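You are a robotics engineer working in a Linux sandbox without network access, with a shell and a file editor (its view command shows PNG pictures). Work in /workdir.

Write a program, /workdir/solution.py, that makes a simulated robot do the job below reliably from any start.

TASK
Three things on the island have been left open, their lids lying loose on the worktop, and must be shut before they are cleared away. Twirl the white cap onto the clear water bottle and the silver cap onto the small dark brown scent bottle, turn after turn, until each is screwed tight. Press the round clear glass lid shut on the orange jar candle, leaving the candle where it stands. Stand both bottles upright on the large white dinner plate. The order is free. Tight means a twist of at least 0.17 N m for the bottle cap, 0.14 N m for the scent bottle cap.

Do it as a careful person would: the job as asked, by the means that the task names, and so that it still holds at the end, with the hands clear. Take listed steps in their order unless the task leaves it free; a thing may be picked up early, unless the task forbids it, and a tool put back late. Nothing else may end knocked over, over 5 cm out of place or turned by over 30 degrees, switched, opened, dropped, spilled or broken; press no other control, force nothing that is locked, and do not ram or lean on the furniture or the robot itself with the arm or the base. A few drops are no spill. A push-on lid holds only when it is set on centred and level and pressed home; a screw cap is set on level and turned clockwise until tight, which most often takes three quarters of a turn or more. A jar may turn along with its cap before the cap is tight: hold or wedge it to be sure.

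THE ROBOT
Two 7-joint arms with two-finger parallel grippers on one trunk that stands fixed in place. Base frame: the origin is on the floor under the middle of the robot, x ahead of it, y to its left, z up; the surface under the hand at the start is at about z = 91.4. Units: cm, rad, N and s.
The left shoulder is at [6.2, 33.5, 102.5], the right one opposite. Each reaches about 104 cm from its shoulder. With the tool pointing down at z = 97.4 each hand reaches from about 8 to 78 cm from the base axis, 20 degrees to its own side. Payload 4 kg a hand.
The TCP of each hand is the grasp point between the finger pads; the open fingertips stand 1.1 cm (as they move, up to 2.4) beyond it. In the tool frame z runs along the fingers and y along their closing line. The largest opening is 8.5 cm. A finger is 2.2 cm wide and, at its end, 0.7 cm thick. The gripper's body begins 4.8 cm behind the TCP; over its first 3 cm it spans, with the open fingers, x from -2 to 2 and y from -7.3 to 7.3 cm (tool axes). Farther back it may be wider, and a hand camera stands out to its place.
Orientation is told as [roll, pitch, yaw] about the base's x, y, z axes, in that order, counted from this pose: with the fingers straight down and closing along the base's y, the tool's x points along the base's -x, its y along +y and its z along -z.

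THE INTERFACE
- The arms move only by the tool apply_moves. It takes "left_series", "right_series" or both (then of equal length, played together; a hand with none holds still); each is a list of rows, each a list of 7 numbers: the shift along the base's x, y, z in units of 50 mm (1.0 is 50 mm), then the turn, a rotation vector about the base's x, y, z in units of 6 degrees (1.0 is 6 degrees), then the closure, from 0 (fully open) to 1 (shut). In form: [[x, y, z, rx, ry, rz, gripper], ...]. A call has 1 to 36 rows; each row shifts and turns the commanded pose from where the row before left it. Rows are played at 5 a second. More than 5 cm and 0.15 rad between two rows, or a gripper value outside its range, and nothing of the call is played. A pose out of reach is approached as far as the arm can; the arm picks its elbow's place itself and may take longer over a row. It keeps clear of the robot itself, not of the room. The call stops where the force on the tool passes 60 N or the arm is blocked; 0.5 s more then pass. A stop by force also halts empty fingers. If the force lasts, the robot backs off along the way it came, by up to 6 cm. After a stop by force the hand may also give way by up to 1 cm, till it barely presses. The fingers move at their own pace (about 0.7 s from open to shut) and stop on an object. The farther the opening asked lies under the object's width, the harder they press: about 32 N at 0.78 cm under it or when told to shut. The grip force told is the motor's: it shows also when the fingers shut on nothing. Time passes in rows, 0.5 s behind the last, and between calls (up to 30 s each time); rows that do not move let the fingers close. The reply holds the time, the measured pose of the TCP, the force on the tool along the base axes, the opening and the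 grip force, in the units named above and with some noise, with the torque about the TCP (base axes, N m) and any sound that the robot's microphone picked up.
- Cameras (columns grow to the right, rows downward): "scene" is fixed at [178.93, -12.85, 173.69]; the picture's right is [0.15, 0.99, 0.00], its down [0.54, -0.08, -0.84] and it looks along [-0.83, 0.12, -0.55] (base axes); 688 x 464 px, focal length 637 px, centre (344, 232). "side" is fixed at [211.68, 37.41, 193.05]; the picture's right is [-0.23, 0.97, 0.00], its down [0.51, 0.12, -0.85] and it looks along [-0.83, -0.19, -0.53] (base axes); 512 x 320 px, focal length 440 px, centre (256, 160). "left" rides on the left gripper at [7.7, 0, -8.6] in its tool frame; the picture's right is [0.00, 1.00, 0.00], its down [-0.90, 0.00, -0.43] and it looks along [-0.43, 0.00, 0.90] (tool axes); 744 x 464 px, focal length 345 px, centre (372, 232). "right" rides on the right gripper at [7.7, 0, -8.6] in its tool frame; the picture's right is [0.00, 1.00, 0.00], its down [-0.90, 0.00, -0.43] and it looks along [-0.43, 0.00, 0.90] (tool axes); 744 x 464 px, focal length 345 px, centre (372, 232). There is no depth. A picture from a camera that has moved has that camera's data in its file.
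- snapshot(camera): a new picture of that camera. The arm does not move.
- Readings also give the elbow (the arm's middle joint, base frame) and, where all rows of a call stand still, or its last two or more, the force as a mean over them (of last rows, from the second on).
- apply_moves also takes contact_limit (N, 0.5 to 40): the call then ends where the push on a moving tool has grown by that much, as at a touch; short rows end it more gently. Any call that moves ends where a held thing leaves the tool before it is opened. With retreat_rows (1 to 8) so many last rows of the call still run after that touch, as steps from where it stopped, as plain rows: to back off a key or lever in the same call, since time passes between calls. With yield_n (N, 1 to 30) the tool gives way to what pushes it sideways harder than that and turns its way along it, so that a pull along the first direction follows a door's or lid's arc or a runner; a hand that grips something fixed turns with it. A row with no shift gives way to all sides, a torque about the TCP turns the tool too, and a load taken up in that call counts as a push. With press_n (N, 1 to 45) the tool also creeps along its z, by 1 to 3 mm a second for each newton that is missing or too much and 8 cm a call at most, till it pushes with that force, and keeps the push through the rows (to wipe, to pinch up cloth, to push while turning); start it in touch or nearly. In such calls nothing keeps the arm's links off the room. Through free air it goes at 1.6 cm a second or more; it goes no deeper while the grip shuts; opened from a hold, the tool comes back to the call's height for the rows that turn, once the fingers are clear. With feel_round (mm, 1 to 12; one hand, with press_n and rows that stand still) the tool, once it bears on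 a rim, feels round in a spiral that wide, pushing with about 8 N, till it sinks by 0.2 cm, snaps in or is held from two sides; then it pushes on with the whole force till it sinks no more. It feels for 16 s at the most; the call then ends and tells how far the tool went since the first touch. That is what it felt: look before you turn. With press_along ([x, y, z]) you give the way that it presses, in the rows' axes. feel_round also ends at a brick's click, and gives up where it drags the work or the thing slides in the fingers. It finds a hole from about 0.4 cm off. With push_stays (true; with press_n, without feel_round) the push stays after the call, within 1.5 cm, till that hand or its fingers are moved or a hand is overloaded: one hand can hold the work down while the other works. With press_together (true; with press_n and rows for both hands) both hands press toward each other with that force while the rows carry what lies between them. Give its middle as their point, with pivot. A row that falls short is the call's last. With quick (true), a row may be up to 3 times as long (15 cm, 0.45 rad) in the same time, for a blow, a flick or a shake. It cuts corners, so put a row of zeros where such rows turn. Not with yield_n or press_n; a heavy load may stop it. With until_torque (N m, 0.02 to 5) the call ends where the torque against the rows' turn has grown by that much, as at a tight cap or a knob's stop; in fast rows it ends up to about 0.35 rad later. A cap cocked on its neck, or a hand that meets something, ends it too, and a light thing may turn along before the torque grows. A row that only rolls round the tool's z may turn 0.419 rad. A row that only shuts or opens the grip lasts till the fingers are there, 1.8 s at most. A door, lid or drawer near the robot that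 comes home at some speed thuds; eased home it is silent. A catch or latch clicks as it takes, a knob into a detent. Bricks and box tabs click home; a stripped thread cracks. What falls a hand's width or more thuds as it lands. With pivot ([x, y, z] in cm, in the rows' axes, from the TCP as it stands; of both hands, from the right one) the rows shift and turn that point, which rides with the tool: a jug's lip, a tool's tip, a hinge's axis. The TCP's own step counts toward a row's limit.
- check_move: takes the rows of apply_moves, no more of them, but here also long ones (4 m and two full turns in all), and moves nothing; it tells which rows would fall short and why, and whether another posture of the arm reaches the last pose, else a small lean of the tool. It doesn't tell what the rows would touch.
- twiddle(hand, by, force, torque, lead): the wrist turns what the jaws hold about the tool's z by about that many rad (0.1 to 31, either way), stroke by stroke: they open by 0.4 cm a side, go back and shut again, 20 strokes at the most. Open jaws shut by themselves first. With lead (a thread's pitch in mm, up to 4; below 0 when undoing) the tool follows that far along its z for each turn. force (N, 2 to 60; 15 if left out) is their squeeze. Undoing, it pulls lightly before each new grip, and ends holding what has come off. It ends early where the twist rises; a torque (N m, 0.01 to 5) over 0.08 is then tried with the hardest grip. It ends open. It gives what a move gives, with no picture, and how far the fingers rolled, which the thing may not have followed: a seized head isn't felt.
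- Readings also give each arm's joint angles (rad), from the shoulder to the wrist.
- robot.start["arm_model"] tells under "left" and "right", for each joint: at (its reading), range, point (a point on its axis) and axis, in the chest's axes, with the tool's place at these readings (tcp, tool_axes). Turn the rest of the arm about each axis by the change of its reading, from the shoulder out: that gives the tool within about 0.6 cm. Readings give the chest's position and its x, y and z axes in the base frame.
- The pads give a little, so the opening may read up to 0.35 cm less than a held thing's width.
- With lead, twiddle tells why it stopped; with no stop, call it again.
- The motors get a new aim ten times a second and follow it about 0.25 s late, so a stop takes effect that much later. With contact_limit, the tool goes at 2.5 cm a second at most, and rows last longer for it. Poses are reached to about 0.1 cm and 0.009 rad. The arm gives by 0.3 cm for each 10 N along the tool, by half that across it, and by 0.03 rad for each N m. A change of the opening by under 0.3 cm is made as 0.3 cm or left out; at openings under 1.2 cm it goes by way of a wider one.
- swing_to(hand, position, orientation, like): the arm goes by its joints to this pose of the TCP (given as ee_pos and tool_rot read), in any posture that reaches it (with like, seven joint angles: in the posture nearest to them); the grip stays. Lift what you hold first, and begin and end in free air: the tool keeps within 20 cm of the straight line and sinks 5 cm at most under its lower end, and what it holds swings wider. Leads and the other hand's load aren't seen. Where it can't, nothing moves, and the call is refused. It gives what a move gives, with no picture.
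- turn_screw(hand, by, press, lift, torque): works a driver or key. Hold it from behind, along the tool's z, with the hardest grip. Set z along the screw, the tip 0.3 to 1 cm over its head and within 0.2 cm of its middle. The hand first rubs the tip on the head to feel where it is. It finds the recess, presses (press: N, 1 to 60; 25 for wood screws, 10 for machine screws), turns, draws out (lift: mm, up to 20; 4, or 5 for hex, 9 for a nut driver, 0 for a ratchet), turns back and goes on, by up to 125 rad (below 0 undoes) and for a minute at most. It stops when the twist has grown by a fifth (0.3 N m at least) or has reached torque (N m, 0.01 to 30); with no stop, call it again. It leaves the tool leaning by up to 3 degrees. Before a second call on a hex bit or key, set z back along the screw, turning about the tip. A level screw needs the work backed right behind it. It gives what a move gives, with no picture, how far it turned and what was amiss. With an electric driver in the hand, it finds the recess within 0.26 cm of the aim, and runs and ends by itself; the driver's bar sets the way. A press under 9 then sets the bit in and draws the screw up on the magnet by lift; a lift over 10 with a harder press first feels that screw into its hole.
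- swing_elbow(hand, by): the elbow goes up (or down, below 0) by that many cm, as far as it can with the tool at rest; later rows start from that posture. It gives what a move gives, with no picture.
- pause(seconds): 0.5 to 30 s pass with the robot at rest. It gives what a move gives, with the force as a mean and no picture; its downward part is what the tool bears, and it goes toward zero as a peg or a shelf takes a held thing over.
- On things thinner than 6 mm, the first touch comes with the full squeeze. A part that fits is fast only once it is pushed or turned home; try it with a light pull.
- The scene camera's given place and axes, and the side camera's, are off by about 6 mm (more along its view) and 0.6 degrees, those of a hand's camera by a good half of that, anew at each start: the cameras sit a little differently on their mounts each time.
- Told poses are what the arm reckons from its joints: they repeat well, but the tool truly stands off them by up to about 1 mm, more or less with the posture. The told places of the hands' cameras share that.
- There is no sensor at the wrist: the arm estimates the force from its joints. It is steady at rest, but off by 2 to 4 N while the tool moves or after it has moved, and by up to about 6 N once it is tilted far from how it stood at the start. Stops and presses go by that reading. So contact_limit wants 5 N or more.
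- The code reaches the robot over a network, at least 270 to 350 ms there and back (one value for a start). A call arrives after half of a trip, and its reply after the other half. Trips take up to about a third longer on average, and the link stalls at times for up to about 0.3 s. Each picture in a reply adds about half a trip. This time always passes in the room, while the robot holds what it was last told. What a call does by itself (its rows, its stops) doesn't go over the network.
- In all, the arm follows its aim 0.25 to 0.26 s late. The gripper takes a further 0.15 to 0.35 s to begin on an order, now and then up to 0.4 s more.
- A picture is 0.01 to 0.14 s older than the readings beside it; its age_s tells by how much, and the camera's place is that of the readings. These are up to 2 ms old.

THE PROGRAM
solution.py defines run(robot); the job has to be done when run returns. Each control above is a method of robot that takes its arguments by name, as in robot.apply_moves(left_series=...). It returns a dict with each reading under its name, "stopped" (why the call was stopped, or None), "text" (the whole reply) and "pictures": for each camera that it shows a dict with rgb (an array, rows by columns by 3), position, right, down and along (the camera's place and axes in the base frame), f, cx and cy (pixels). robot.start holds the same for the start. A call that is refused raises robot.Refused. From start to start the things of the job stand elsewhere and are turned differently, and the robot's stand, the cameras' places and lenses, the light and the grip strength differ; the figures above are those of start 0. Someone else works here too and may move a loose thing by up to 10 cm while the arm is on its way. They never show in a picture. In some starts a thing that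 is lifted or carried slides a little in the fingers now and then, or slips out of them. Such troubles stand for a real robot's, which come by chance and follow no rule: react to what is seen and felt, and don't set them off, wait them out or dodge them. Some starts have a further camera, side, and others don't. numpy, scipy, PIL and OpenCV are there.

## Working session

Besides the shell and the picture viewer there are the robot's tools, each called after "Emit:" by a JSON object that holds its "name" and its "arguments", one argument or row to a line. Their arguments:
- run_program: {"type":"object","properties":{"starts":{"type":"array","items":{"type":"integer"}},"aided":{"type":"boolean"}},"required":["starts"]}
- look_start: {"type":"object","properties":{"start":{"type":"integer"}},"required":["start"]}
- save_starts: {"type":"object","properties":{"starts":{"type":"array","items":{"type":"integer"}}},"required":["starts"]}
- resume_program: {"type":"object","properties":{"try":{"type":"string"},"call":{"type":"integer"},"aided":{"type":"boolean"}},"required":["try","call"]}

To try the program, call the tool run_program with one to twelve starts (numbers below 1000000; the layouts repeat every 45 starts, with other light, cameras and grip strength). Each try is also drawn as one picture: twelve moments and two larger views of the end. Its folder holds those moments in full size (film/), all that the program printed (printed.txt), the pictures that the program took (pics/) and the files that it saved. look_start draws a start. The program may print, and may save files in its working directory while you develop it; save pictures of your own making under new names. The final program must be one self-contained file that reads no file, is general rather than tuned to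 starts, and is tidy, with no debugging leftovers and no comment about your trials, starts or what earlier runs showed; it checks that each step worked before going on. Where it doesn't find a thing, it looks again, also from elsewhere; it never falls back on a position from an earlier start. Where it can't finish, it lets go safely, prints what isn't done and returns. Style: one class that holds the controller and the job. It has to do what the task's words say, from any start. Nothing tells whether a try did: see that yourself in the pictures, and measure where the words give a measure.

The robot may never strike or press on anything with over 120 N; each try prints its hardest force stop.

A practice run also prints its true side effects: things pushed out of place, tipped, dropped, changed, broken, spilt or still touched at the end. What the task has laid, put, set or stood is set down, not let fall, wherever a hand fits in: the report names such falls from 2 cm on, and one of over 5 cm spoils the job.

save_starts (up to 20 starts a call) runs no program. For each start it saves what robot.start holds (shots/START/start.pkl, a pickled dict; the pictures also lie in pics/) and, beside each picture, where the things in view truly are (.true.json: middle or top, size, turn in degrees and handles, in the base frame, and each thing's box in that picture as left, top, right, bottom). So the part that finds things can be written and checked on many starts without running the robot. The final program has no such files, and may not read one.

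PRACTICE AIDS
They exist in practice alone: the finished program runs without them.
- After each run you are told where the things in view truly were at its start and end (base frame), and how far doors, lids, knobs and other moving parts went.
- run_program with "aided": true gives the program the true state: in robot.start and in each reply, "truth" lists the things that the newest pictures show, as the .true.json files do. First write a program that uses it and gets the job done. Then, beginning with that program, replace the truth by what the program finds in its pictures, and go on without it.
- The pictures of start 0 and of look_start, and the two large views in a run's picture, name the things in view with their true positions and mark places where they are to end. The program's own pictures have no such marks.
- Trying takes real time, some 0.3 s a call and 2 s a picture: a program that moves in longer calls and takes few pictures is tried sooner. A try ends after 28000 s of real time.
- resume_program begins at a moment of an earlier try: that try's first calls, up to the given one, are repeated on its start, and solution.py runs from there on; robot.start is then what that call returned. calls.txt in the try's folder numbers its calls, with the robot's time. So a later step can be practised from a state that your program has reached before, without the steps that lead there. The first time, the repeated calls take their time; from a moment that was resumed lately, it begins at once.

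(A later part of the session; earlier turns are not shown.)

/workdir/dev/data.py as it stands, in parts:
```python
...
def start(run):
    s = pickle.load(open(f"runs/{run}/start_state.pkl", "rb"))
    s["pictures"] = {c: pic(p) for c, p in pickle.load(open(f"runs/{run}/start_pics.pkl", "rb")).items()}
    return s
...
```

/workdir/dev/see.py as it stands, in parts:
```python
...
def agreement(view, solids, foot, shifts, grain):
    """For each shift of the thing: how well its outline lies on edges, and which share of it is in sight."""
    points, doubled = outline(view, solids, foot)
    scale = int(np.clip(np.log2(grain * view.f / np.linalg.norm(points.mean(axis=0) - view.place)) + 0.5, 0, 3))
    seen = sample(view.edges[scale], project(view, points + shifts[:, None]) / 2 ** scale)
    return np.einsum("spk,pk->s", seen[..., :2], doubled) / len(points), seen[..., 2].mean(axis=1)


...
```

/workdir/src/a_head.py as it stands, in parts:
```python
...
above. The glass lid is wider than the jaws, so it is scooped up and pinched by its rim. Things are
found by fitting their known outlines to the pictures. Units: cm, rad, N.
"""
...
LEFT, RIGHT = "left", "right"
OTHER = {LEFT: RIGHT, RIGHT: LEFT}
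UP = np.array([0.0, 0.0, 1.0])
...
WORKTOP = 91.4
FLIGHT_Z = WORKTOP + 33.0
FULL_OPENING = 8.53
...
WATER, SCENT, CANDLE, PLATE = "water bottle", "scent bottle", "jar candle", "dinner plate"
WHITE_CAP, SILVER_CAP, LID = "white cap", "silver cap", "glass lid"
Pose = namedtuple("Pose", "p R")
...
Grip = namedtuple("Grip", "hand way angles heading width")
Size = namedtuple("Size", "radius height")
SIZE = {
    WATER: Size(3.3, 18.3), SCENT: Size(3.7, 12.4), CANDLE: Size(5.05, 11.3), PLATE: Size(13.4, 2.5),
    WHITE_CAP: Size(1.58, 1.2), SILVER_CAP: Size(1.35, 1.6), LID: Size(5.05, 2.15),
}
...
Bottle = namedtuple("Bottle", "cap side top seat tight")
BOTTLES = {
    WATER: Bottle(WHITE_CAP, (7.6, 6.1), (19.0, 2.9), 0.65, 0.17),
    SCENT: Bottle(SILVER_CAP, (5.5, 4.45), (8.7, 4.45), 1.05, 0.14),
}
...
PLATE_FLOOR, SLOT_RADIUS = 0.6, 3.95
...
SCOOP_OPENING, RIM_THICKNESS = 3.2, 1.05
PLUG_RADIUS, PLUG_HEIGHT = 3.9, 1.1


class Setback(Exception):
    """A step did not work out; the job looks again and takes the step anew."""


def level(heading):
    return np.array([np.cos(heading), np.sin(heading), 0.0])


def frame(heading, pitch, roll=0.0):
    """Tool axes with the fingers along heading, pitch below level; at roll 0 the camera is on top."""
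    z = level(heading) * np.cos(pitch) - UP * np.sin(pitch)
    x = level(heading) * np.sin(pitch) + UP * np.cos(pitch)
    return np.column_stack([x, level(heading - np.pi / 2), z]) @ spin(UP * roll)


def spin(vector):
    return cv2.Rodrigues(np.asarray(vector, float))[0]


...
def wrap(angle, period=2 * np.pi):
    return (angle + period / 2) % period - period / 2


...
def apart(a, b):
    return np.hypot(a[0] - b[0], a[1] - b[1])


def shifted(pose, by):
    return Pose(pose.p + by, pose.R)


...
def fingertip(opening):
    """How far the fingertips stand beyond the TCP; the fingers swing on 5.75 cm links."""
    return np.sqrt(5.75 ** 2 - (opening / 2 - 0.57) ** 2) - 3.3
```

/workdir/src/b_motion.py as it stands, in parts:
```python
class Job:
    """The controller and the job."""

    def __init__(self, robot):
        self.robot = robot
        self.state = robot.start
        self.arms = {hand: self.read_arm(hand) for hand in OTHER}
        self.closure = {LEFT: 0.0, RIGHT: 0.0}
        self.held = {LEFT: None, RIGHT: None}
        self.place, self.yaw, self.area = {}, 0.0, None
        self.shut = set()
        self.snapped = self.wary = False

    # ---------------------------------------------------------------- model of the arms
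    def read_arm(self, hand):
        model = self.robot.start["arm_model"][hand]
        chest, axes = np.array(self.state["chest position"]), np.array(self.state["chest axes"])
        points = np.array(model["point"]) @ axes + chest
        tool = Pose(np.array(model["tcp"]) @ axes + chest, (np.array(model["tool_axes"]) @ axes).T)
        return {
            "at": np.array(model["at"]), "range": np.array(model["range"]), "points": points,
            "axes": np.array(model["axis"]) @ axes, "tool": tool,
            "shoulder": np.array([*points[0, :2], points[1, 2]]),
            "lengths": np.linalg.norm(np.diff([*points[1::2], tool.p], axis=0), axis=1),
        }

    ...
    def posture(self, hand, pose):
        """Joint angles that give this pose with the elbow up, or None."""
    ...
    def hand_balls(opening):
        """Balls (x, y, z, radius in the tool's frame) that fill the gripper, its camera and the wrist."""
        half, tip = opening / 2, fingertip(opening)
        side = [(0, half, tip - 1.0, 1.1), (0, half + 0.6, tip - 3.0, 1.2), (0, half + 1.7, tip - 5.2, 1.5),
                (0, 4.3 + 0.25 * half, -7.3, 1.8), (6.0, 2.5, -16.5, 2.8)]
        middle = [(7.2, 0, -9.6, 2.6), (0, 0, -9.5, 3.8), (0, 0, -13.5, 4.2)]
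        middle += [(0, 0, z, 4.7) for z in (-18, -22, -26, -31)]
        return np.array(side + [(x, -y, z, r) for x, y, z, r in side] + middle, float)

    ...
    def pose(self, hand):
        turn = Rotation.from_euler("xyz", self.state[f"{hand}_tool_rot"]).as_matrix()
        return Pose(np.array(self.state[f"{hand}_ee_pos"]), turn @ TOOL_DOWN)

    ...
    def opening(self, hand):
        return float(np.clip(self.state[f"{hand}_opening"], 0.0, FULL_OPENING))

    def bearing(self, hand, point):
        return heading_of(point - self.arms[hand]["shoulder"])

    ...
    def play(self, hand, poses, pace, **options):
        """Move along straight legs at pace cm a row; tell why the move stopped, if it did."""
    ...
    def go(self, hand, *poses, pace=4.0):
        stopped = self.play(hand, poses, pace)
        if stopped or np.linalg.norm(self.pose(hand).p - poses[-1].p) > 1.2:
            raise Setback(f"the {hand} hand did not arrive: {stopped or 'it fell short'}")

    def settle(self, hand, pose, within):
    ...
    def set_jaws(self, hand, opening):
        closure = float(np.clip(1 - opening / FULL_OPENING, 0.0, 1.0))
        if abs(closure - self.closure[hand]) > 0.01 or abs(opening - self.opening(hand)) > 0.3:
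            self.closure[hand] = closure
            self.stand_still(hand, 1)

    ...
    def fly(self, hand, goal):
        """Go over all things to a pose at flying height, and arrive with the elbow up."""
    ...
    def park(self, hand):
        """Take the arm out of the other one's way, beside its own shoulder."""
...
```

View /workdir/view/a.png

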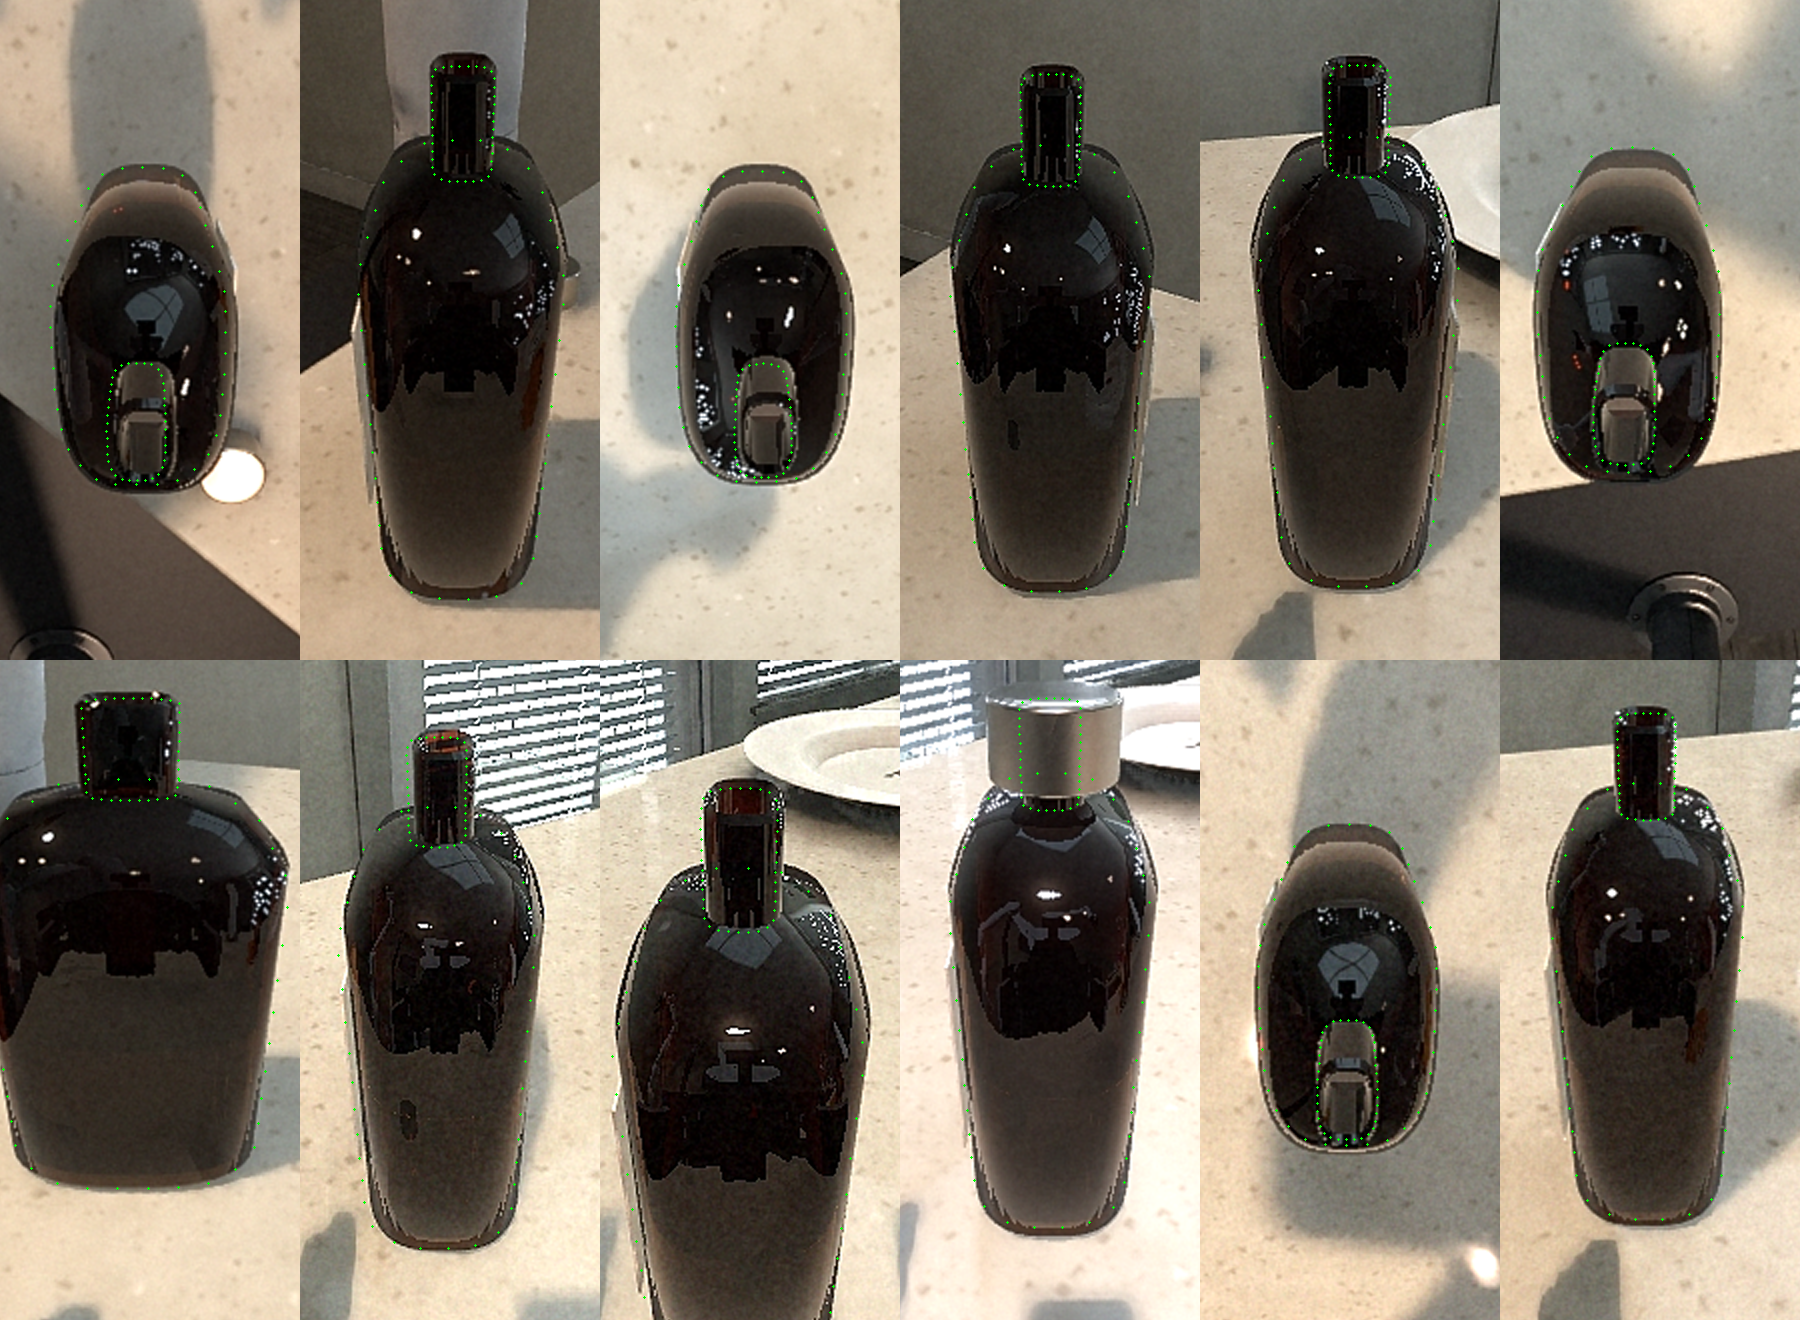

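```bash
cd /workdir; cp -r src old/src2; python - <<'EOF'
import re
h = open("src/a_head.py").read()
h = h.replace('''WATER: Bottle(WHITE_CAP, (7.6, 6.1), (19.0, 2.9), 0.65, 0.17),''', '''WATER: Bottle(WHITE_CAP, (6.7, 5.75), (19.0, 2.9), 0.65, 0.17),''')
h = h.replace('''PLUG_RADIUS, PLUG_HEIGHT = 3.9, 1.1
''', '''PLUG_RADIUS, PLUG_HEIGHT = 3.9, 1.1

# A thing looks like a few convex solids, each a list of rings (height, radius). Clarity is how well
# their outlines lie on a picture's edges when the thing is in plain sight.
SOLIDS = {
    WATER: [[(0.1, 2.6), (1.2, 3.25), (12.6, 3.25), (13.6, 3.05), (15.0, 2.55), (16.0, 2.0), (16.8, 1.3)],
            [(8.9, 3.25)], [(12.5, 3.25)], [(18.3, 1.3)]],
    SCENT: [[(0.0, 3.25), (0.7, 3.55), (8.8, 3.55), (9.9, 2.95), (10.7, 1.9)], [(10.7, 0.98), (12.6, 0.95)]],
    CANDLE: [[(0.0, 4.6), (0.6, 5.05), (9.0, 4.95), (11.3, 4.5)], [(2.95, 4.65)], [(11.3, 4.47)]],
    PLATE: [[(2.55, 13.45)], [(0.7, 7.65)]],
    WHITE_CAP: [[(0.0, 1.58), (1.2, 1.58)], [(1.24, 1.54)]],
    SILVER_CAP: [[(0.0, 1.35), (1.55, 1.35)], [(1.63, 1.3)]],
    LID: [[(1.3, 5.03), (2.05, 5.04)], [(1.9, 2.94)]],
}
CLARITY = {WATER: 0.26, SCENT: 0.4, CANDLE: 0.38, PLATE: 0.38, WHITE_CAP: 0.4, SILVER_CAP: 0.36, LID: 0.33}
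SCENT_ASPECT, SCENT_SQUARENESS = 0.62, 3.3
# Poses from which a hand looks over the worktop: x, y to its own side, z, heading outward, pitch.
LOOKOUTS = ([(42, 18, 134, -14, 62), (68, 12, 131, -14, 45)],
            [(34, 8, 128, -40, 72), (52, 30, 129, 10, 55), (62, -8, 129, -35, 48), (82, 18, 127, -10, 32)])
''')
h = h.replace('''Size = namedtuple''', '''Shot = namedtuple("Shot", "camera picture tool opening")
View = namedtuple("View", "place axes focal centre edges")
Match = namedtuple("Match", "score foot yaw")
Size = namedtuple''')
a = h.index("class Job:")
open("src/a_head.py", "w").write(h[:a])
open("src/b_init.py", "w").write(h[a:].replace('''        self.shut = set()
''', '''        self.shut = set()
        self.mount = {}
'''))
m = open("src/b_motion.py").read()
m = m.replace('''middle = [(7.2, 0, -9.6, 2.6), (0, 0, -9.5, 3.8), (0, 0, -13.5, 4.2)]
        middle += [(0, 0, z, 4.7) for z in (-18, -22, -26, -31)]''', '''middle = [(7.2, 0, -9.6, 2.6), (0, 0, -9.5, 3.8), (-3.2, 0, -11.2, 2.6), (0, 0, -13.5, 4.2),
                  (0, 0, -18, 4.7), (0, 0, -22, 4.7), (0, 0, -26, 5.2), (0, 0, -31.5, 7.4)]''')
m = m.replace('''        stopped = self.play(hand, poses, pace)
        if stopped or np.linalg.norm''', '''        stopped = self.play(hand, poses, pace)
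        if not stopped and 0.8 < np.linalg.norm(self.pose(hand).p - poses[-1].p) < 4:
            stopped = self.play(hand, poses[-1:], 1.0)
        if stopped or np.linalg.norm''')
open("src/b_motion.py", "w").write(m)
EOF
cat > src/a_sight.py <<'EOF'
def view_of(picture, mount):
    """A picture's camera, set right by the shift and turn of its mount."""
    axes = np.array([picture["right"], picture["down"], picture["along"]])
    centre = np.array([picture["cx"], picture["cy"]]) - 0.5
    return View(picture["position"] + mount[:3] @ axes, spin(mount[3:]) @ axes, picture["f"], centre, None)


def project(view, points):
    local = (points - view.place) @ view.axes.T
    return view.centre + view.focal * local[..., :2] / np.maximum(local[..., 2:], 0.5)


def on_worktop(view, pixels):
    rays = np.column_stack([(pixels - view.centre) / view.focal, np.ones(len(pixels))]) @ view.axes
    return view.place + rays * (WORKTOP - view.place[2]) / rays[:, 2:]


def sample(image, pixels):
    return cv2.remap(image, pixels.astype(np.float32), None, cv2.INTER_LINEAR)


def edge_maps(rgb, clear):
    """For a picture and its halvings: each edge as a vector at twice its angle, and what is in clear sight."""
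    maps, image = [], np.log(cv2.GaussianBlur(rgb.astype(np.float32), None, 0.7) + 12)
    for _ in range(4):
        gx, gy = cv2.Scharr(image, -1, 1, 0), cv2.Scharr(image, -1, 0, 1)
        xx, yy, xy = (gx * gx).sum(axis=2), (gy * gy).sum(axis=2), (gx * gy).sum(axis=2)
        size = np.sqrt(xx + yy) + 1e-6
        weight = clear / (size * (size + 3 * np.median(size)))
        maps.append(np.dstack([(xx - yy) * weight, 2 * xy * weight, clear]))
        image, clear = cv2.pyrDown(image), clear[::2, ::2]
    return maps


def outline(view, solids, count=40):
    """Points along the outlines of convex solids in this view, and the edge vectors to be expected there."""
    points, angles = [], []
    for solid in solids:
        pixels = project(view, solid)
        hull = cv2.convexHull(pixels.astype(np.float32), returnPoints=False).ravel()
        hull = np.r_[hull, hull[0]]
        sides = np.diff(pixels[hull], axis=0)
        length = np.r_[0, np.cumsum(np.hypot(*sides.T) + 1e-6)]
        at = np.interp((np.arange(count) + 0.5) / count * length[-1], length, np.arange(len(hull)))
        side, share = at.astype(int), at[:, None] % 1
        points.append(solid[hull[side]] * (1 - share) + solid[hull[side + 1]] * share)
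        angles.append(2 * np.arctan2(sides[side, 0], -sides[side, 1]))
    angles = np.concatenate(angles)
    return np.vstack(points), np.column_stack([np.cos(angles), np.sin(angles)])


def agreement(views, solids, shifts, grain):
    """For each shift of the solids: how well the outlines that are in sight lie on edges of that grain."""
    fit = seen = 0.0
    for view in views:
        points, expected = outline(view, solids)
        pixels_per_cm = view.focal / np.linalg.norm(points.mean(axis=0) - view.place)
        halvings = int(np.clip(np.log2(grain * pixels_per_cm) + 0.5, 0, 3))
        edges = sample(view.edges[halvings], project(view, points + shifts[:, None]) / 2 ** halvings)
        fit = fit + np.einsum("spk,pk->s", edges[..., :2], expected) / len(points)
        seen = seen + edges[..., 2].mean(axis=1)
    return fit / (seen + 0.3 + 0.1 * len(views))


def lattice(reach, step):
    line = np.arange(-reach, reach + step / 2, step)
    return np.array([(x, y, 0.0) for x in line for y in line])


def speckle_pairs(first, second):
    """Pixels at which two pictures show the same patches of the speckled worktop."""
    step, size, reach = 0.1, 50, 24
    grid = np.moveaxis(np.mgrid[15:105:step, -45:45:step, WORKTOP:WORKTOP + 1], 0, -1)[:, :, 0]
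    views = [view_of(picture, np.zeros(6)) for picture in (first, second)]
    grains, plain = [], True
    for picture, view in zip((first, second), views):
        flat = sample(np.log(picture["rgb"].mean(axis=2, dtype=np.float32) + 10), project(view, grid))
        grain = cv2.GaussianBlur(flat, None, 1.0) - cv2.GaussianBlur(flat, None, 3.0)
        plain = plain & (cv2.blur(np.abs(grain), (11, 11)) < 0.03) & (flat > np.log(35))
        grains.append(np.clip(grain, -0.05, 0.05))
    pairs = []
    for row, column in itertools.product(range(reach, len(grid) - size - reach, size), repeat=2):
        patch = np.s_[row:row + size, column:column + size]
        if plain[patch].mean() > 0.95:
            wider = grains[1][row - reach:row + size + reach, column - reach:column + size + reach]
            likeness = cv2.matchTemplate(wider, grains[0][patch], cv2.TM_CCOEFF_NORMED)
            likeness = cv2.resize(likeness, None, fx=5, fy=5, interpolation=cv2.INTER_CUBIC)
            if likeness.max() > 0.35:
                peak = (np.array(np.unravel_index(likeness.argmax(), likeness.shape)) - 2) / 5 - reach
                middle = grid[row + size // 2, column + size // 2]
                pairs.append((project(views[0], middle), project(views[1], middle + step * np.r_[peak, 0])))
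    return np.reshape(pairs, (-1, 2, 2)).transpose(1, 0, 2)


def fit_mount(misfit, shift, turn):
    """The shift and turn of a camera's mount, of about these sizes, that leave the least misfit."""
    sizes, found = np.repeat([shift, turn], 3), np.zeros(6)
    for loss in ("soft_l1", "cauchy"):
        found = least_squares(lambda trial: np.r_[trial, misfit(trial * sizes)], found, loss=loss).x
    return found * sizes


EOF
cat > src/c_see.py <<'EOF'

    # ---------------------------------------------------------------- seeing

    def shot(self, camera, picture=None):
        picture = picture or self.robot.snapshot(camera=camera)["pictures"][camera]
        if camera in OTHER:
            return Shot(camera, picture, self.pose(camera), self.opening(camera))
        return Shot(camera, picture, None, None)

    def view(self, shot):
        """The shot's camera and edges, without what its own fingers cover."""
        view = view_of(shot.picture, self.mount.get(shot.camera, np.zeros(6)))
        clear = np.ones(shot.picture["rgb"].shape[:2], np.float32)
        if shot.tool:
            half, tip = shot.opening / 2, fingertip(shot.opening)
            pad = [(1.2, half - 0.1, tip + 0.1), (1.2, half + 0.9, tip + 0.1), (1.2, half - 0.1, tip - 4),
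                   (1.3, half + 1.6, tip - 3)]
            links = [(1.5, half + 0.1, tip - 3.8), (1.5, half + 2.3, tip - 3.6), (2, half + 4.6, tip - 6),
                     (2, 7.3, -7.5), (2, 0.4, -7)]
            for part, side in itertools.product((pad, links), (-1, 1)):
                corners = np.array([(flip * x, side * y, z) for x, y, z in part for flip in (-1, 1)])
                pixels = project(view, shot.tool.p + corners @ shot.tool.R.T)
                cv2.fillConvexPoly(clear, cv2.convexHull(pixels.astype(np.int32)), 0)
        return view._replace(edges=edge_maps(shot.picture["rgb"], clear))

    def look(self, camera):
        return self.view(self.shot(camera))

    def calibrate_hand(self, hand, shots):
        """Set the hand's camera right, so that its pictures agree about the worktop's speckles."""
        pictures = [shot.picture for shot in shots if shot.camera == hand]
        pairs = [(a, b, *speckle_pairs(a, b)) for a, b in itertools.combinations(pictures, 2)]
        self.mount[hand] = fit_mount(lambda mount: np.concatenate(
            [(on_worktop(view_of(a, mount), in_a) - on_worktop(view_of(b, mount), in_b))[:, :2].ravel() / 0.08
             for a, b, in_a, in_b in pairs]), 0.3, 0.006)

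    def calibrate_scene(self, shot):
        """Set the scene camera right, so that it shows the things where the hands' cameras found them."""
        view = self.view(shot)
        middles, pixels = [], []
        for name in (PLATE, CANDLE, LID, *BOTTLES):
            rough = self.best_match(name, [view], self.place[name], [self.yaw], lattice(6.0, 0.4), 0.2)
            middles.append(self.place[name] + SIZE[name].height / 2 * UP)
            pixels.append(project(view, self.refine(name, [view], rough).foot + SIZE[name].height / 2 * UP))
        self.mount[shot.camera] = fit_mount(
            lambda mount: (project(view_of(shot.picture, mount), np.array(middles)) - pixels).ravel(), 0.8, 0.01)

    def solids(self, name, foot, yaw):
        """The corners of the solids that the thing looks like, with its cap once that is on."""
        circle = section = np.array([level(angle) for angle in np.arange(40) * np.pi / 20])
        if name == SCENT:
            section = (np.sign(circle) * np.abs(circle) ** (2 / SCENT_SQUARENESS) * [1, SCENT_ASPECT, 0]) @ spin(-yaw * UP)
        parts = [(section, rings, 0.0) for rings in SOLIDS[name]]
        if name in BOTTLES and name in self.shut:
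            parts[-1] = circle, SOLIDS[BOTTLES[name].cap][0], SIZE[name].height - BOTTLES[name].seat - 0.25
        return [np.vstack([foot + radius * shape + (base + z) * UP for z, radius in rings])
                for shape, rings, base in parts]

    def has_room(self, name, feet, others):
        """Which of these places the thing can have, beside the others; a bottle may be on the plate."""
        free = np.ones(len(feet), bool)
        for other, foot in others.items():
            stacked = {name, other} == {LID, CANDLE} or (PLATE in (name, other) and {name, other} & set(BOTTLES))
            if other != name and not stacked:
                free &= np.hypot(*(feet - foot)[:, :2].T) > 0.75 * (SIZE[name].radius + SIZE[other].radius)
        return free

    def best_match(self, name, views, foot, yaws, shifts, grain, others=None):
        matches = []
        for yaw in yaws if name == SCENT else [0.0]:
            scores = agreement(views, self.solids(name, foot, yaw), shifts, grain) / CLARITY[name]
            scores *= self.has_room(name, foot + shifts, others or {})
            matches.append(Match(scores.max(), foot + shifts[scores.argmax()], yaw))
        return max(matches, key=lambda match: match.score)

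    def refine(self, name, views, match):
        for step, turn in ((0.2, 0.09), (0.05, 0.03)):
            yaws = match.yaw + turn * np.arange(-2, 3)
            match = self.best_match(name, views, match.foot, yaws, lattice(4 * step, step), step / 2)
        return match

    def search(self, name, views, middle, reach, others):
        """The best matches for a thing that stands on the worktop or in the plate, within reach of middle."""
        step = 0.8 if name == SCENT else 0.5
        rough = [self.best_match(name, views, np.array([*middle[:2], WORKTOP]) + cell, np.arange(10) * np.pi / 10,
                                 lattice(4.0, step), 0.47 * step, others) for cell in lattice(reach - 4.0, 8.0)]
        matches = []
        for match in sorted(rough, key=lambda match: -match.score)[:6]:
            if name in BOTTLES and PLATE in others and apart(match.foot, others[PLATE]) < 8:
                match.foot[2] += PLATE_FLOOR
            matches.append(self.refine(name, views, match))
        return sorted(matches, key=lambda match: -match.score)

    def find_all(self, views):
        """The best match for each thing that lies or stands by itself."""
        found, middle = {}, np.array([64.0, 0.0])

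        def search(name):
            return self.search(name, views, middle, 52.0, {other: match.foot for other, match in found.items()})

        for name in (PLATE, CANDLE, SCENT, WATER):
            found[name] = search(name)[0]
        if CANDLE not in self.shut:
            mouth = found[CANDLE].foot + (SIZE[CANDLE].height - PLUG_HEIGHT) * UP
            on_jar = self.refine(LID, views, self.best_match(LID, views, mouth, [0.0], lattice(3.0, 0.4), 0.2))
            lying = [match for match in search(LID) if apart(match.foot, mouth) > 8]
            found[LID] = max([on_jar, *lying], key=lambda match: match.score)
        caps = [bottle.cap for name, bottle in BOTTLES.items() if name not in self.shut]
        choices = [choice for choice in itertools.product(*map(search, caps))
                   if all(apart(a.foot, b.foot) > 2.5 for a, b in itertools.combinations(choice, 2))]
        found.update(zip(caps, max(choices, key=lambda choice: sum(match.score for match in choice), default=())))
        return found, [name for name in (*found, *caps) if name not in found or found[name].score < 0.6]

    def survey(self):
        """Find all things afresh, from more places if the first ones do not show them."""
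        first = not self.mount
        shots = [self.shot(hand, self.robot.start["pictures"][hand]) for hand in OTHER if self.state is self.robot.start]
        for lookouts in LOOKOUTS:
            for hand in OTHER:
                side = np.sign(self.arms[hand]["shoulder"][1])
                if self.mount or hand == RIGHT:
                    self.park(OTHER[hand])
                for x, y, z, heading, pitch in lookouts:
                    R = frame(side * np.radians(heading), np.radians(pitch))
                    self.fly(hand, Pose(np.array([x, side * y, z], float), R))
                    self.set_jaws(hand, FULL_OPENING)
                    shots.append(self.shot(hand))
            for hand in OTHER if first else ():
                self.calibrate_hand(hand, shots)
            found, missing = self.find_all([self.view(shot) for shot in shots])
            if not missing:
                break
        else:
            raise Setback(f"the {missing[0]} is nowhere to be seen")
        self.place, self.yaw = {name: match.foot for name, match in found.items()}, found[SCENT].yaw
        if self.area is None:
            hands = [self.robot.start[f"{hand}_ee_pos"] for hand in OTHER]
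            self.area = Delaunay([point[:2] for point in (*self.place.values(), *hands)])
            self.calibrate_scene(self.shot("scene", self.robot.start["pictures"]["scene"]))

    def recheck(self, name, views):
        """The thing's best match near its known place; a clearly better one farther off means that it was moved."""
        known = self.place[name]
        here = self.refine(name, views, self.best_match(name, views, known, [self.yaw], lattice(0.8, 0.4), 0.2))
        if here.score < 0.85:
            there = self.search(name, views, known, 12.0, self.place)[0]
            turned = abs(wrap(there.yaw - here.yaw, np.pi)) > 0.3
            if there.score > max(0.75, 1.3 * here.score) and (apart(there.foot, known) > 1.5 or turned):
                self.place[name] = there.foot
                raise Setback(f"the {name} has been moved")
        return here

    def watch(self, hand):
        """Make sure that the plate and the tall things have kept their places."""
        views = [self.look(hand), self.look("scene")]
        for name in (WATER, SCENT, CANDLE, PLATE):
            if name not in [held[0] for held in self.held.values() if held]:
                self.recheck(name, views)

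    def confirm(self, hand, name):
        """The place of a thing that the hand's camera must now see where it is thought to be."""
        match = self.recheck(name, [self.look(hand)])
        if match.score < 0.55:
            raise Setback(f"the {name} is not where it was")
        self.place[name] = match.foot
        if name == SCENT:
            self.yaw = match.yaw
        return match.foot

    def inspect(self, hand, name):
        """Go to where the hand's camera has a good view of a thing, and confirm its place."""
        top = self.place[name] + SIZE[name].height * UP
        for pitch in np.radians((55, 40, 25, 10)):
            R = frame(self.bearing(hand, top), pitch)
            pose = Pose(top - R @ [-3.0, 0, 14.0], R)
            pose = shifted(pose, max(FLIGHT_Z - 3 - pose.p[2], 0) * UP)
            if self.posture(hand, pose) is not None:
                self.fly(hand, pose)
                self.set_jaws(hand, FULL_OPENING)
                return self.confirm(hand, name)
        raise Setback(f"the {hand} hand gets no view of the {name}")

EOF
cat tools/mock.py | head -80; cat tools/mockall.sh
```

```text
import sys,pickle,json,glob,time,io,contextlib
src=''.join(open('src/'+f).read() for f in sys.argv[1].split(','))
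exec(src)
TRUE = {"water bottle": WATER, "room scent bottle": SCENT, "jar candle": CANDLE, "dinner plate": PLATE,
        "bottle cap": WHITE_CAP, "scent bottle cap": SILVER_CAP, "candle lid": LID}
class Rb:
    class Refused(Exception): pass
    def __init__(s,st): s.start=st
def layout(s):
    T={}
    for f in glob.glob(f'shots/{s}/pics/*.true.json'):
        for t in json.load(open(f))['things']: T[TRUE[t['name']]]=t
    P={k:np.array([*t['centre'][:2],WORKTOP]) for k,t in T.items()}
    if WHITE_CAP not in P: P[WHITE_CAP]=P[SILVER_CAP]-[0,40,0]
    lids=json.load(open('tools/lids.json')) if glob.glob('tools/lids.json') else {}
    y=float(np.clip(round(P[WHITE_CAP][1]/5)*5,-40,-20)); P[LID]=np.array([*lids.get(str(s%45),(70 if all(apart((70,y),q)>SIZE[k].radius+6.5 for k,q in P.items()) else 80,y)),WORKTOP],float)
    return P,np.radians(T[SCENT]['yaw'])
class Mock(Job):
    def setq(s,h,q):
        p=s.forward(h,q)[0]
        s.state[h+'_joint angles']=q; s.state[h+'_ee_pos']=p.p
        s.state[h+'_tool_rot']=Rotation.from_matrix(p.R@TOOL_DOWN@spin([1e-6,1e-6,0])).as_euler('xyz')
    def call(s,control,**k):
        s.state=dict(s.state,stopped=None,text='heard: snap'); s.snapped=True
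        if control=='swing_to':
            h=k['hand']; goal=Pose(np.array(k['position']),Rotation.from_euler('xyz',k['orientation']).as_matrix()@TOOL_DOWN)
            q=s.follow(h,np.array(k['like']),goal)[0]
            if q is None: q=np.array(k['like'])
            low=min(s.forward(h,x)[0].p[2] for x in np.linspace(s.angles(h),q,20))
            if low<FLIGHT_Z-5: s.log.append('dip%.0f'%low)
            s.setq(h,q); s.swings=getattr(s,'swings',0)+1
        elif control=='twiddle': s.state['stopped']='torque asked'
        else:
            h=LEFT if 'left_series' in k else RIGHT
            p=s.pose(h); q=s.angles(h); rows=k[h+'_series']
            if 'contact_limit' in k: rows=rows[:max(1,len(rows)-3 if len(rows)<14 else 10)]; s.state['stopped']='force'
            for r in rows:
                p=Pose(p.p+np.array(r[:3])*5,spin(np.radians(np.array(r[3:6])*6))@p.R)
                s.real=True; q2=s.follow(h,q,p)[0]; s.real=False
                if q2 is None: s.log.append('LIMIT %s %s'%(h,q.round(1))); q2=s.posture(h,p); q2=q if q2 is None else q2
                q=q2
            s.setq(h,q); s.state[h+'_opening']=(1-r[6])*FULL_OPENING+0.6*(s.held[h] is not None); s.state[h+'_finger_force']=20
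        return s.state
    real=False
    def within_range(s,h,q):
        if not s.real: return super().within_range(h,q)
        lo,hi=s.arms[h]['range'].T; return bool(np.all((q>lo+.02)&(q<hi-.02)) and q[3]>0.25)
    def holds(s,*a): return True
    def survey(s):
        if s.area is not None: raise Stop
        s.area=Delaunay([p[:2] for p in s.place.values()]+[s.robot.start[h+'_ee_pos'][:2] for h in OTHER])
    def confirm(s,h,n): return s.place[n]
    def inspect(s,h,n): pass
    def watch(s,h): pass
    def slide(s,h,n): return 0.0
    def note(s,*a): pass
    def lower(s,h,by,pace=0.2):
        s.play(h,[shifted(s.pose(h),-(by-0.5-0.3*(pace>0.2))*UP)],1.0); return True
    def find_neck(s,h,n): return s.place[n]+SIZE[n].height*UP,np.array([0,0,2.57])
    def lid_in_hand(s,h): return s.held[h][2]
    def take(s,n,g):
        s.log.append('%s:%s(%.0f,w%.0f%s)'%(g.hand[0],n[:2],np.degrees(wrap(g.heading-s.bearing(g.hand,s.place[n]))),g.width,'' if g.way[-1].R[2,2]>-.7 else ',top') if n in BOTTLES else 'c'); super().take(n,g)
    def deliver(s,h,way,goal):
        s.log.append('>(%.0f,%.0f)h%.0f'%(*way[-1].p[:2],way[0].p[2]-s.pose(h).p[2])); super().deliver(h,way,goal)
    def set_lid_on(s): s.log.append('lid'); super().set_lid_on()
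    def clear_hands(s): s.log.append('FAIL '+str(sys.exc_info()[1])); raise Stop
class Stop(Exception): pass
import signal,traceback
def _to(*a): raise TimeoutError
signal.signal(signal.SIGALRM,_to)
rng=np.random.default_rng(int(sys.argv[5]) if len(sys.argv)>5 else 0)
for s in range(int(sys.argv[2]),int(sys.argv[3])):
    st=pickle.load(open(f'shots/{s}/start.pkl','rb'))
    j=Mock(Rb(st)); j.place,j.yaw=layout(s); j.log=[]
    if len(sys.argv)>4 and float(sys.argv[4])>0:
        for _ in range(100):
            n=rng.choice(list(j.place)); p=j.place[n]+float(sys.argv[4])*level(rng.uniform(0,6.3))
            if n in (CANDLE,PLATE) and apart(p,(0,0))>apart(j.place[n],(0,0)): continue
            if p[0]>22 and all(apart(p,q)>SIZE[n].radius+SIZE[m].radius+1 for m,q in j.place.items() if m!=n): j.place[n]=p; j.log.append('[%s %s]'%(n,p[:2].round())); break
    t=time.time(); signal.alarm(90)
#!/bin/bash
F=a_head.py,b_motion.py,d_plan.py,e_job.py
(timeout 560 python3 tools/mock.py $F 0 22 $1 $2 > /tmp/m1.txt 2>&1 &  timeout 560 python3 tools/mock.py $F 22 45 $1 $2 > /tmp/m2.txt 2>&1; wait); cat /tmp/m1.txt /tmp/m2.txtTraceback (most recent call last):
  File "<stdin>", line 29, in <module>
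ValueError: substring not found
```

```bash
cd /workdir; ls; ls src dev tools old runs; wc -l src/*.py; cat src/a_head.py
```

```text
dev
old
pics
runs
shots
solution.py
src
start0
tools
view
dev:
base0.py
cal0.py
data.py
e1.py
e2.py
e3.py
e4.py
e5.py
e6.py
glob0.py
kin0.py
loc0.py
offsets.pkl
prof.py
rings.py
see.py
t1.py
t2.py
tune.py
var1.py
views.py

old:
aided_v2.py
src1
src2

runs:
004_start0
005_start14
006_start14
007_start42
008_start6
009_start6
010_start10
011_start18
011_start35
011_start36
012_start1
012_start20
012_start22
012_start41
012_start6
012_start9
013_start1

src:
a_head.py
a_sight.py
aid.py
b_motion.py
c_see.py
d_plan.py
e_job.py

tools:
dbg1.py
grid.py
mock.py
mockall.sh
mont.py
ortho.py
pr.sh
show.py
summ.py
t1.py
track.py
util.py
  112 src/a_head.py
  102 src/a_sight.py
  150 src/aid.py
  260 src/b_motion.py
  182 src/c_see.py
  254 src/d_plan.py
  299 src/e_job.py
 1359 total
"""Shut the two bottles and the jar candle, and stand the bottles on the plate.

One hand holds a bottle from the side, where it stands, while the other twirls its cap on from
above. The glass lid is wider than the jaws, so it is scooped up and pinched by its rim. Things are
found by fitting their known outlines to the pictures. Units: cm, rad, N.
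"""
import itertools
from collections import namedtuple
from contextlib import contextmanager

import cv2
import numpy as np
from scipy.optimize import least_squares
from scipy.spatial import Delaunay
from scipy.spatial.transform import Rotation

LEFT, RIGHT = "left", "right"
OTHER = {LEFT: RIGHT, RIGHT: LEFT}
UP = np.array([0.0, 0.0, 1.0])
TOOL_DOWN = np.diag([-1.0, 1.0, -1.0])
WORKTOP = 91.4
FLIGHT_Z = WORKTOP + 33.0
FULL_OPENING = 8.53
SIDEWAYS, DOWNWARD = np.radians(11), np.pi / 2

WATER, SCENT, CANDLE, PLATE = "water bottle", "scent bottle", "jar candle", "dinner plate"
WHITE_CAP, SILVER_CAP, LID = "white cap", "silver cap", "glass lid"

Pose = namedtuple("Pose", "p R")
# way: legs from flying height to the gripping pose; angles: the arm's joints at their end.
Grip = namedtuple("Grip", "hand way angles heading width")
Size = namedtuple("Size", "radius height")
SIZE = {
    WATER: Size(3.3, 18.3), SCENT: Size(3.7, 12.4), CANDLE: Size(5.05, 11.3), PLATE: Size(13.4, 2.5),
    WHITE_CAP: Size(1.58, 1.2), SILVER_CAP: Size(1.35, 1.6), LID: Size(5.05, 2.15),
}

# side, top: the TCP's height and the bottle's width in a grip from there; seat: how far the cap
# sinks over the neck before it is turned; tight: the twist that the cap needs, in N m.
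Bottle = namedtuple("Bottle", "cap side top seat tight")
BOTTLES = {
    WATER: Bottle(WHITE_CAP, (7.6, 6.1), (19.0, 2.9), 0.65, 0.17),
    SCENT: Bottle(SILVER_CAP, (5.5, 4.45), (8.7, 4.45), 1.05, 0.14),
}
SCENT_LENGTH = 7.1
THREAD_LEAD_MM = 3.0
PLATE_FLOOR, SLOT_RADIUS = 0.6, 3.95
LIFTS = (2.5, 6.7, 10.5, 17.0, 24.0)
SLIDE_ALLOWANCE = 3.3
SCOOP_OPENING, RIM_THICKNESS = 3.2, 1.05
PLUG_RADIUS, PLUG_HEIGHT = 3.9, 1.1


class Setback(Exception):
    """A step did not work out; the job looks again and takes the step anew."""


def level(heading):
    return np.array([np.cos(heading), np.sin(heading), 0.0])


def frame(heading, pitch, roll=0.0):
    """Tool axes with the fingers along heading, pitch below level; at roll 0 the camera is on top."""
    z = level(heading) * np.cos(pitch) - UP * np.sin(pitch)
    x = level(heading) * np.sin(pitch) + UP * np.cos(pitch)
    return np.column_stack([x, level(heading - np.pi / 2), z]) @ spin(UP * roll)


def spin(vector):
    return cv2.Rodrigues(np.asarray(vector, float))[0]


def turn_between(a, b):
    return Rotation.from_matrix(b @ a.T).as_rotvec()


def wrap(angle, period=2 * np.pi):
    return (angle + period / 2) % period - period / 2


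def fan(most, step):
    """Angles to either side, up to so many degrees, the smallest first."""
    return np.radians(sorted(range(-most, most + 1, step), key=abs))


def heading_of(vector):
    return np.arctan2(vector[1], vector[0])


def apart(a, b):
    return np.hypot(a[0] - b[0], a[1] - b[1])


def shifted(pose, by):
    return Pose(pose.p + by, pose.R)


def legs(poses, step, turn_step):
    """The poses along straight legs through the given ones, without the first."""
    way = []
    for a, b in zip(poses, poses[1:]):
        shift, turn = b.p - a.p, turn_between(a.R, b.R)
        count = int(max(np.linalg.norm(shift) / step, np.linalg.norm(turn) / turn_step)) + 1
        way += [Pose(a.p + shift * t, spin(turn * t) @ a.R) for t in np.arange(1, count + 1) / count]
    return way


def fingertip(opening):
    """How far the fingertips stand beyond the TCP; the fingers swing on 5.75 cm links."""
    return np.sqrt(5.75 ** 2 - (opening / 2 - 0.57) ** 2) - 3.3
```

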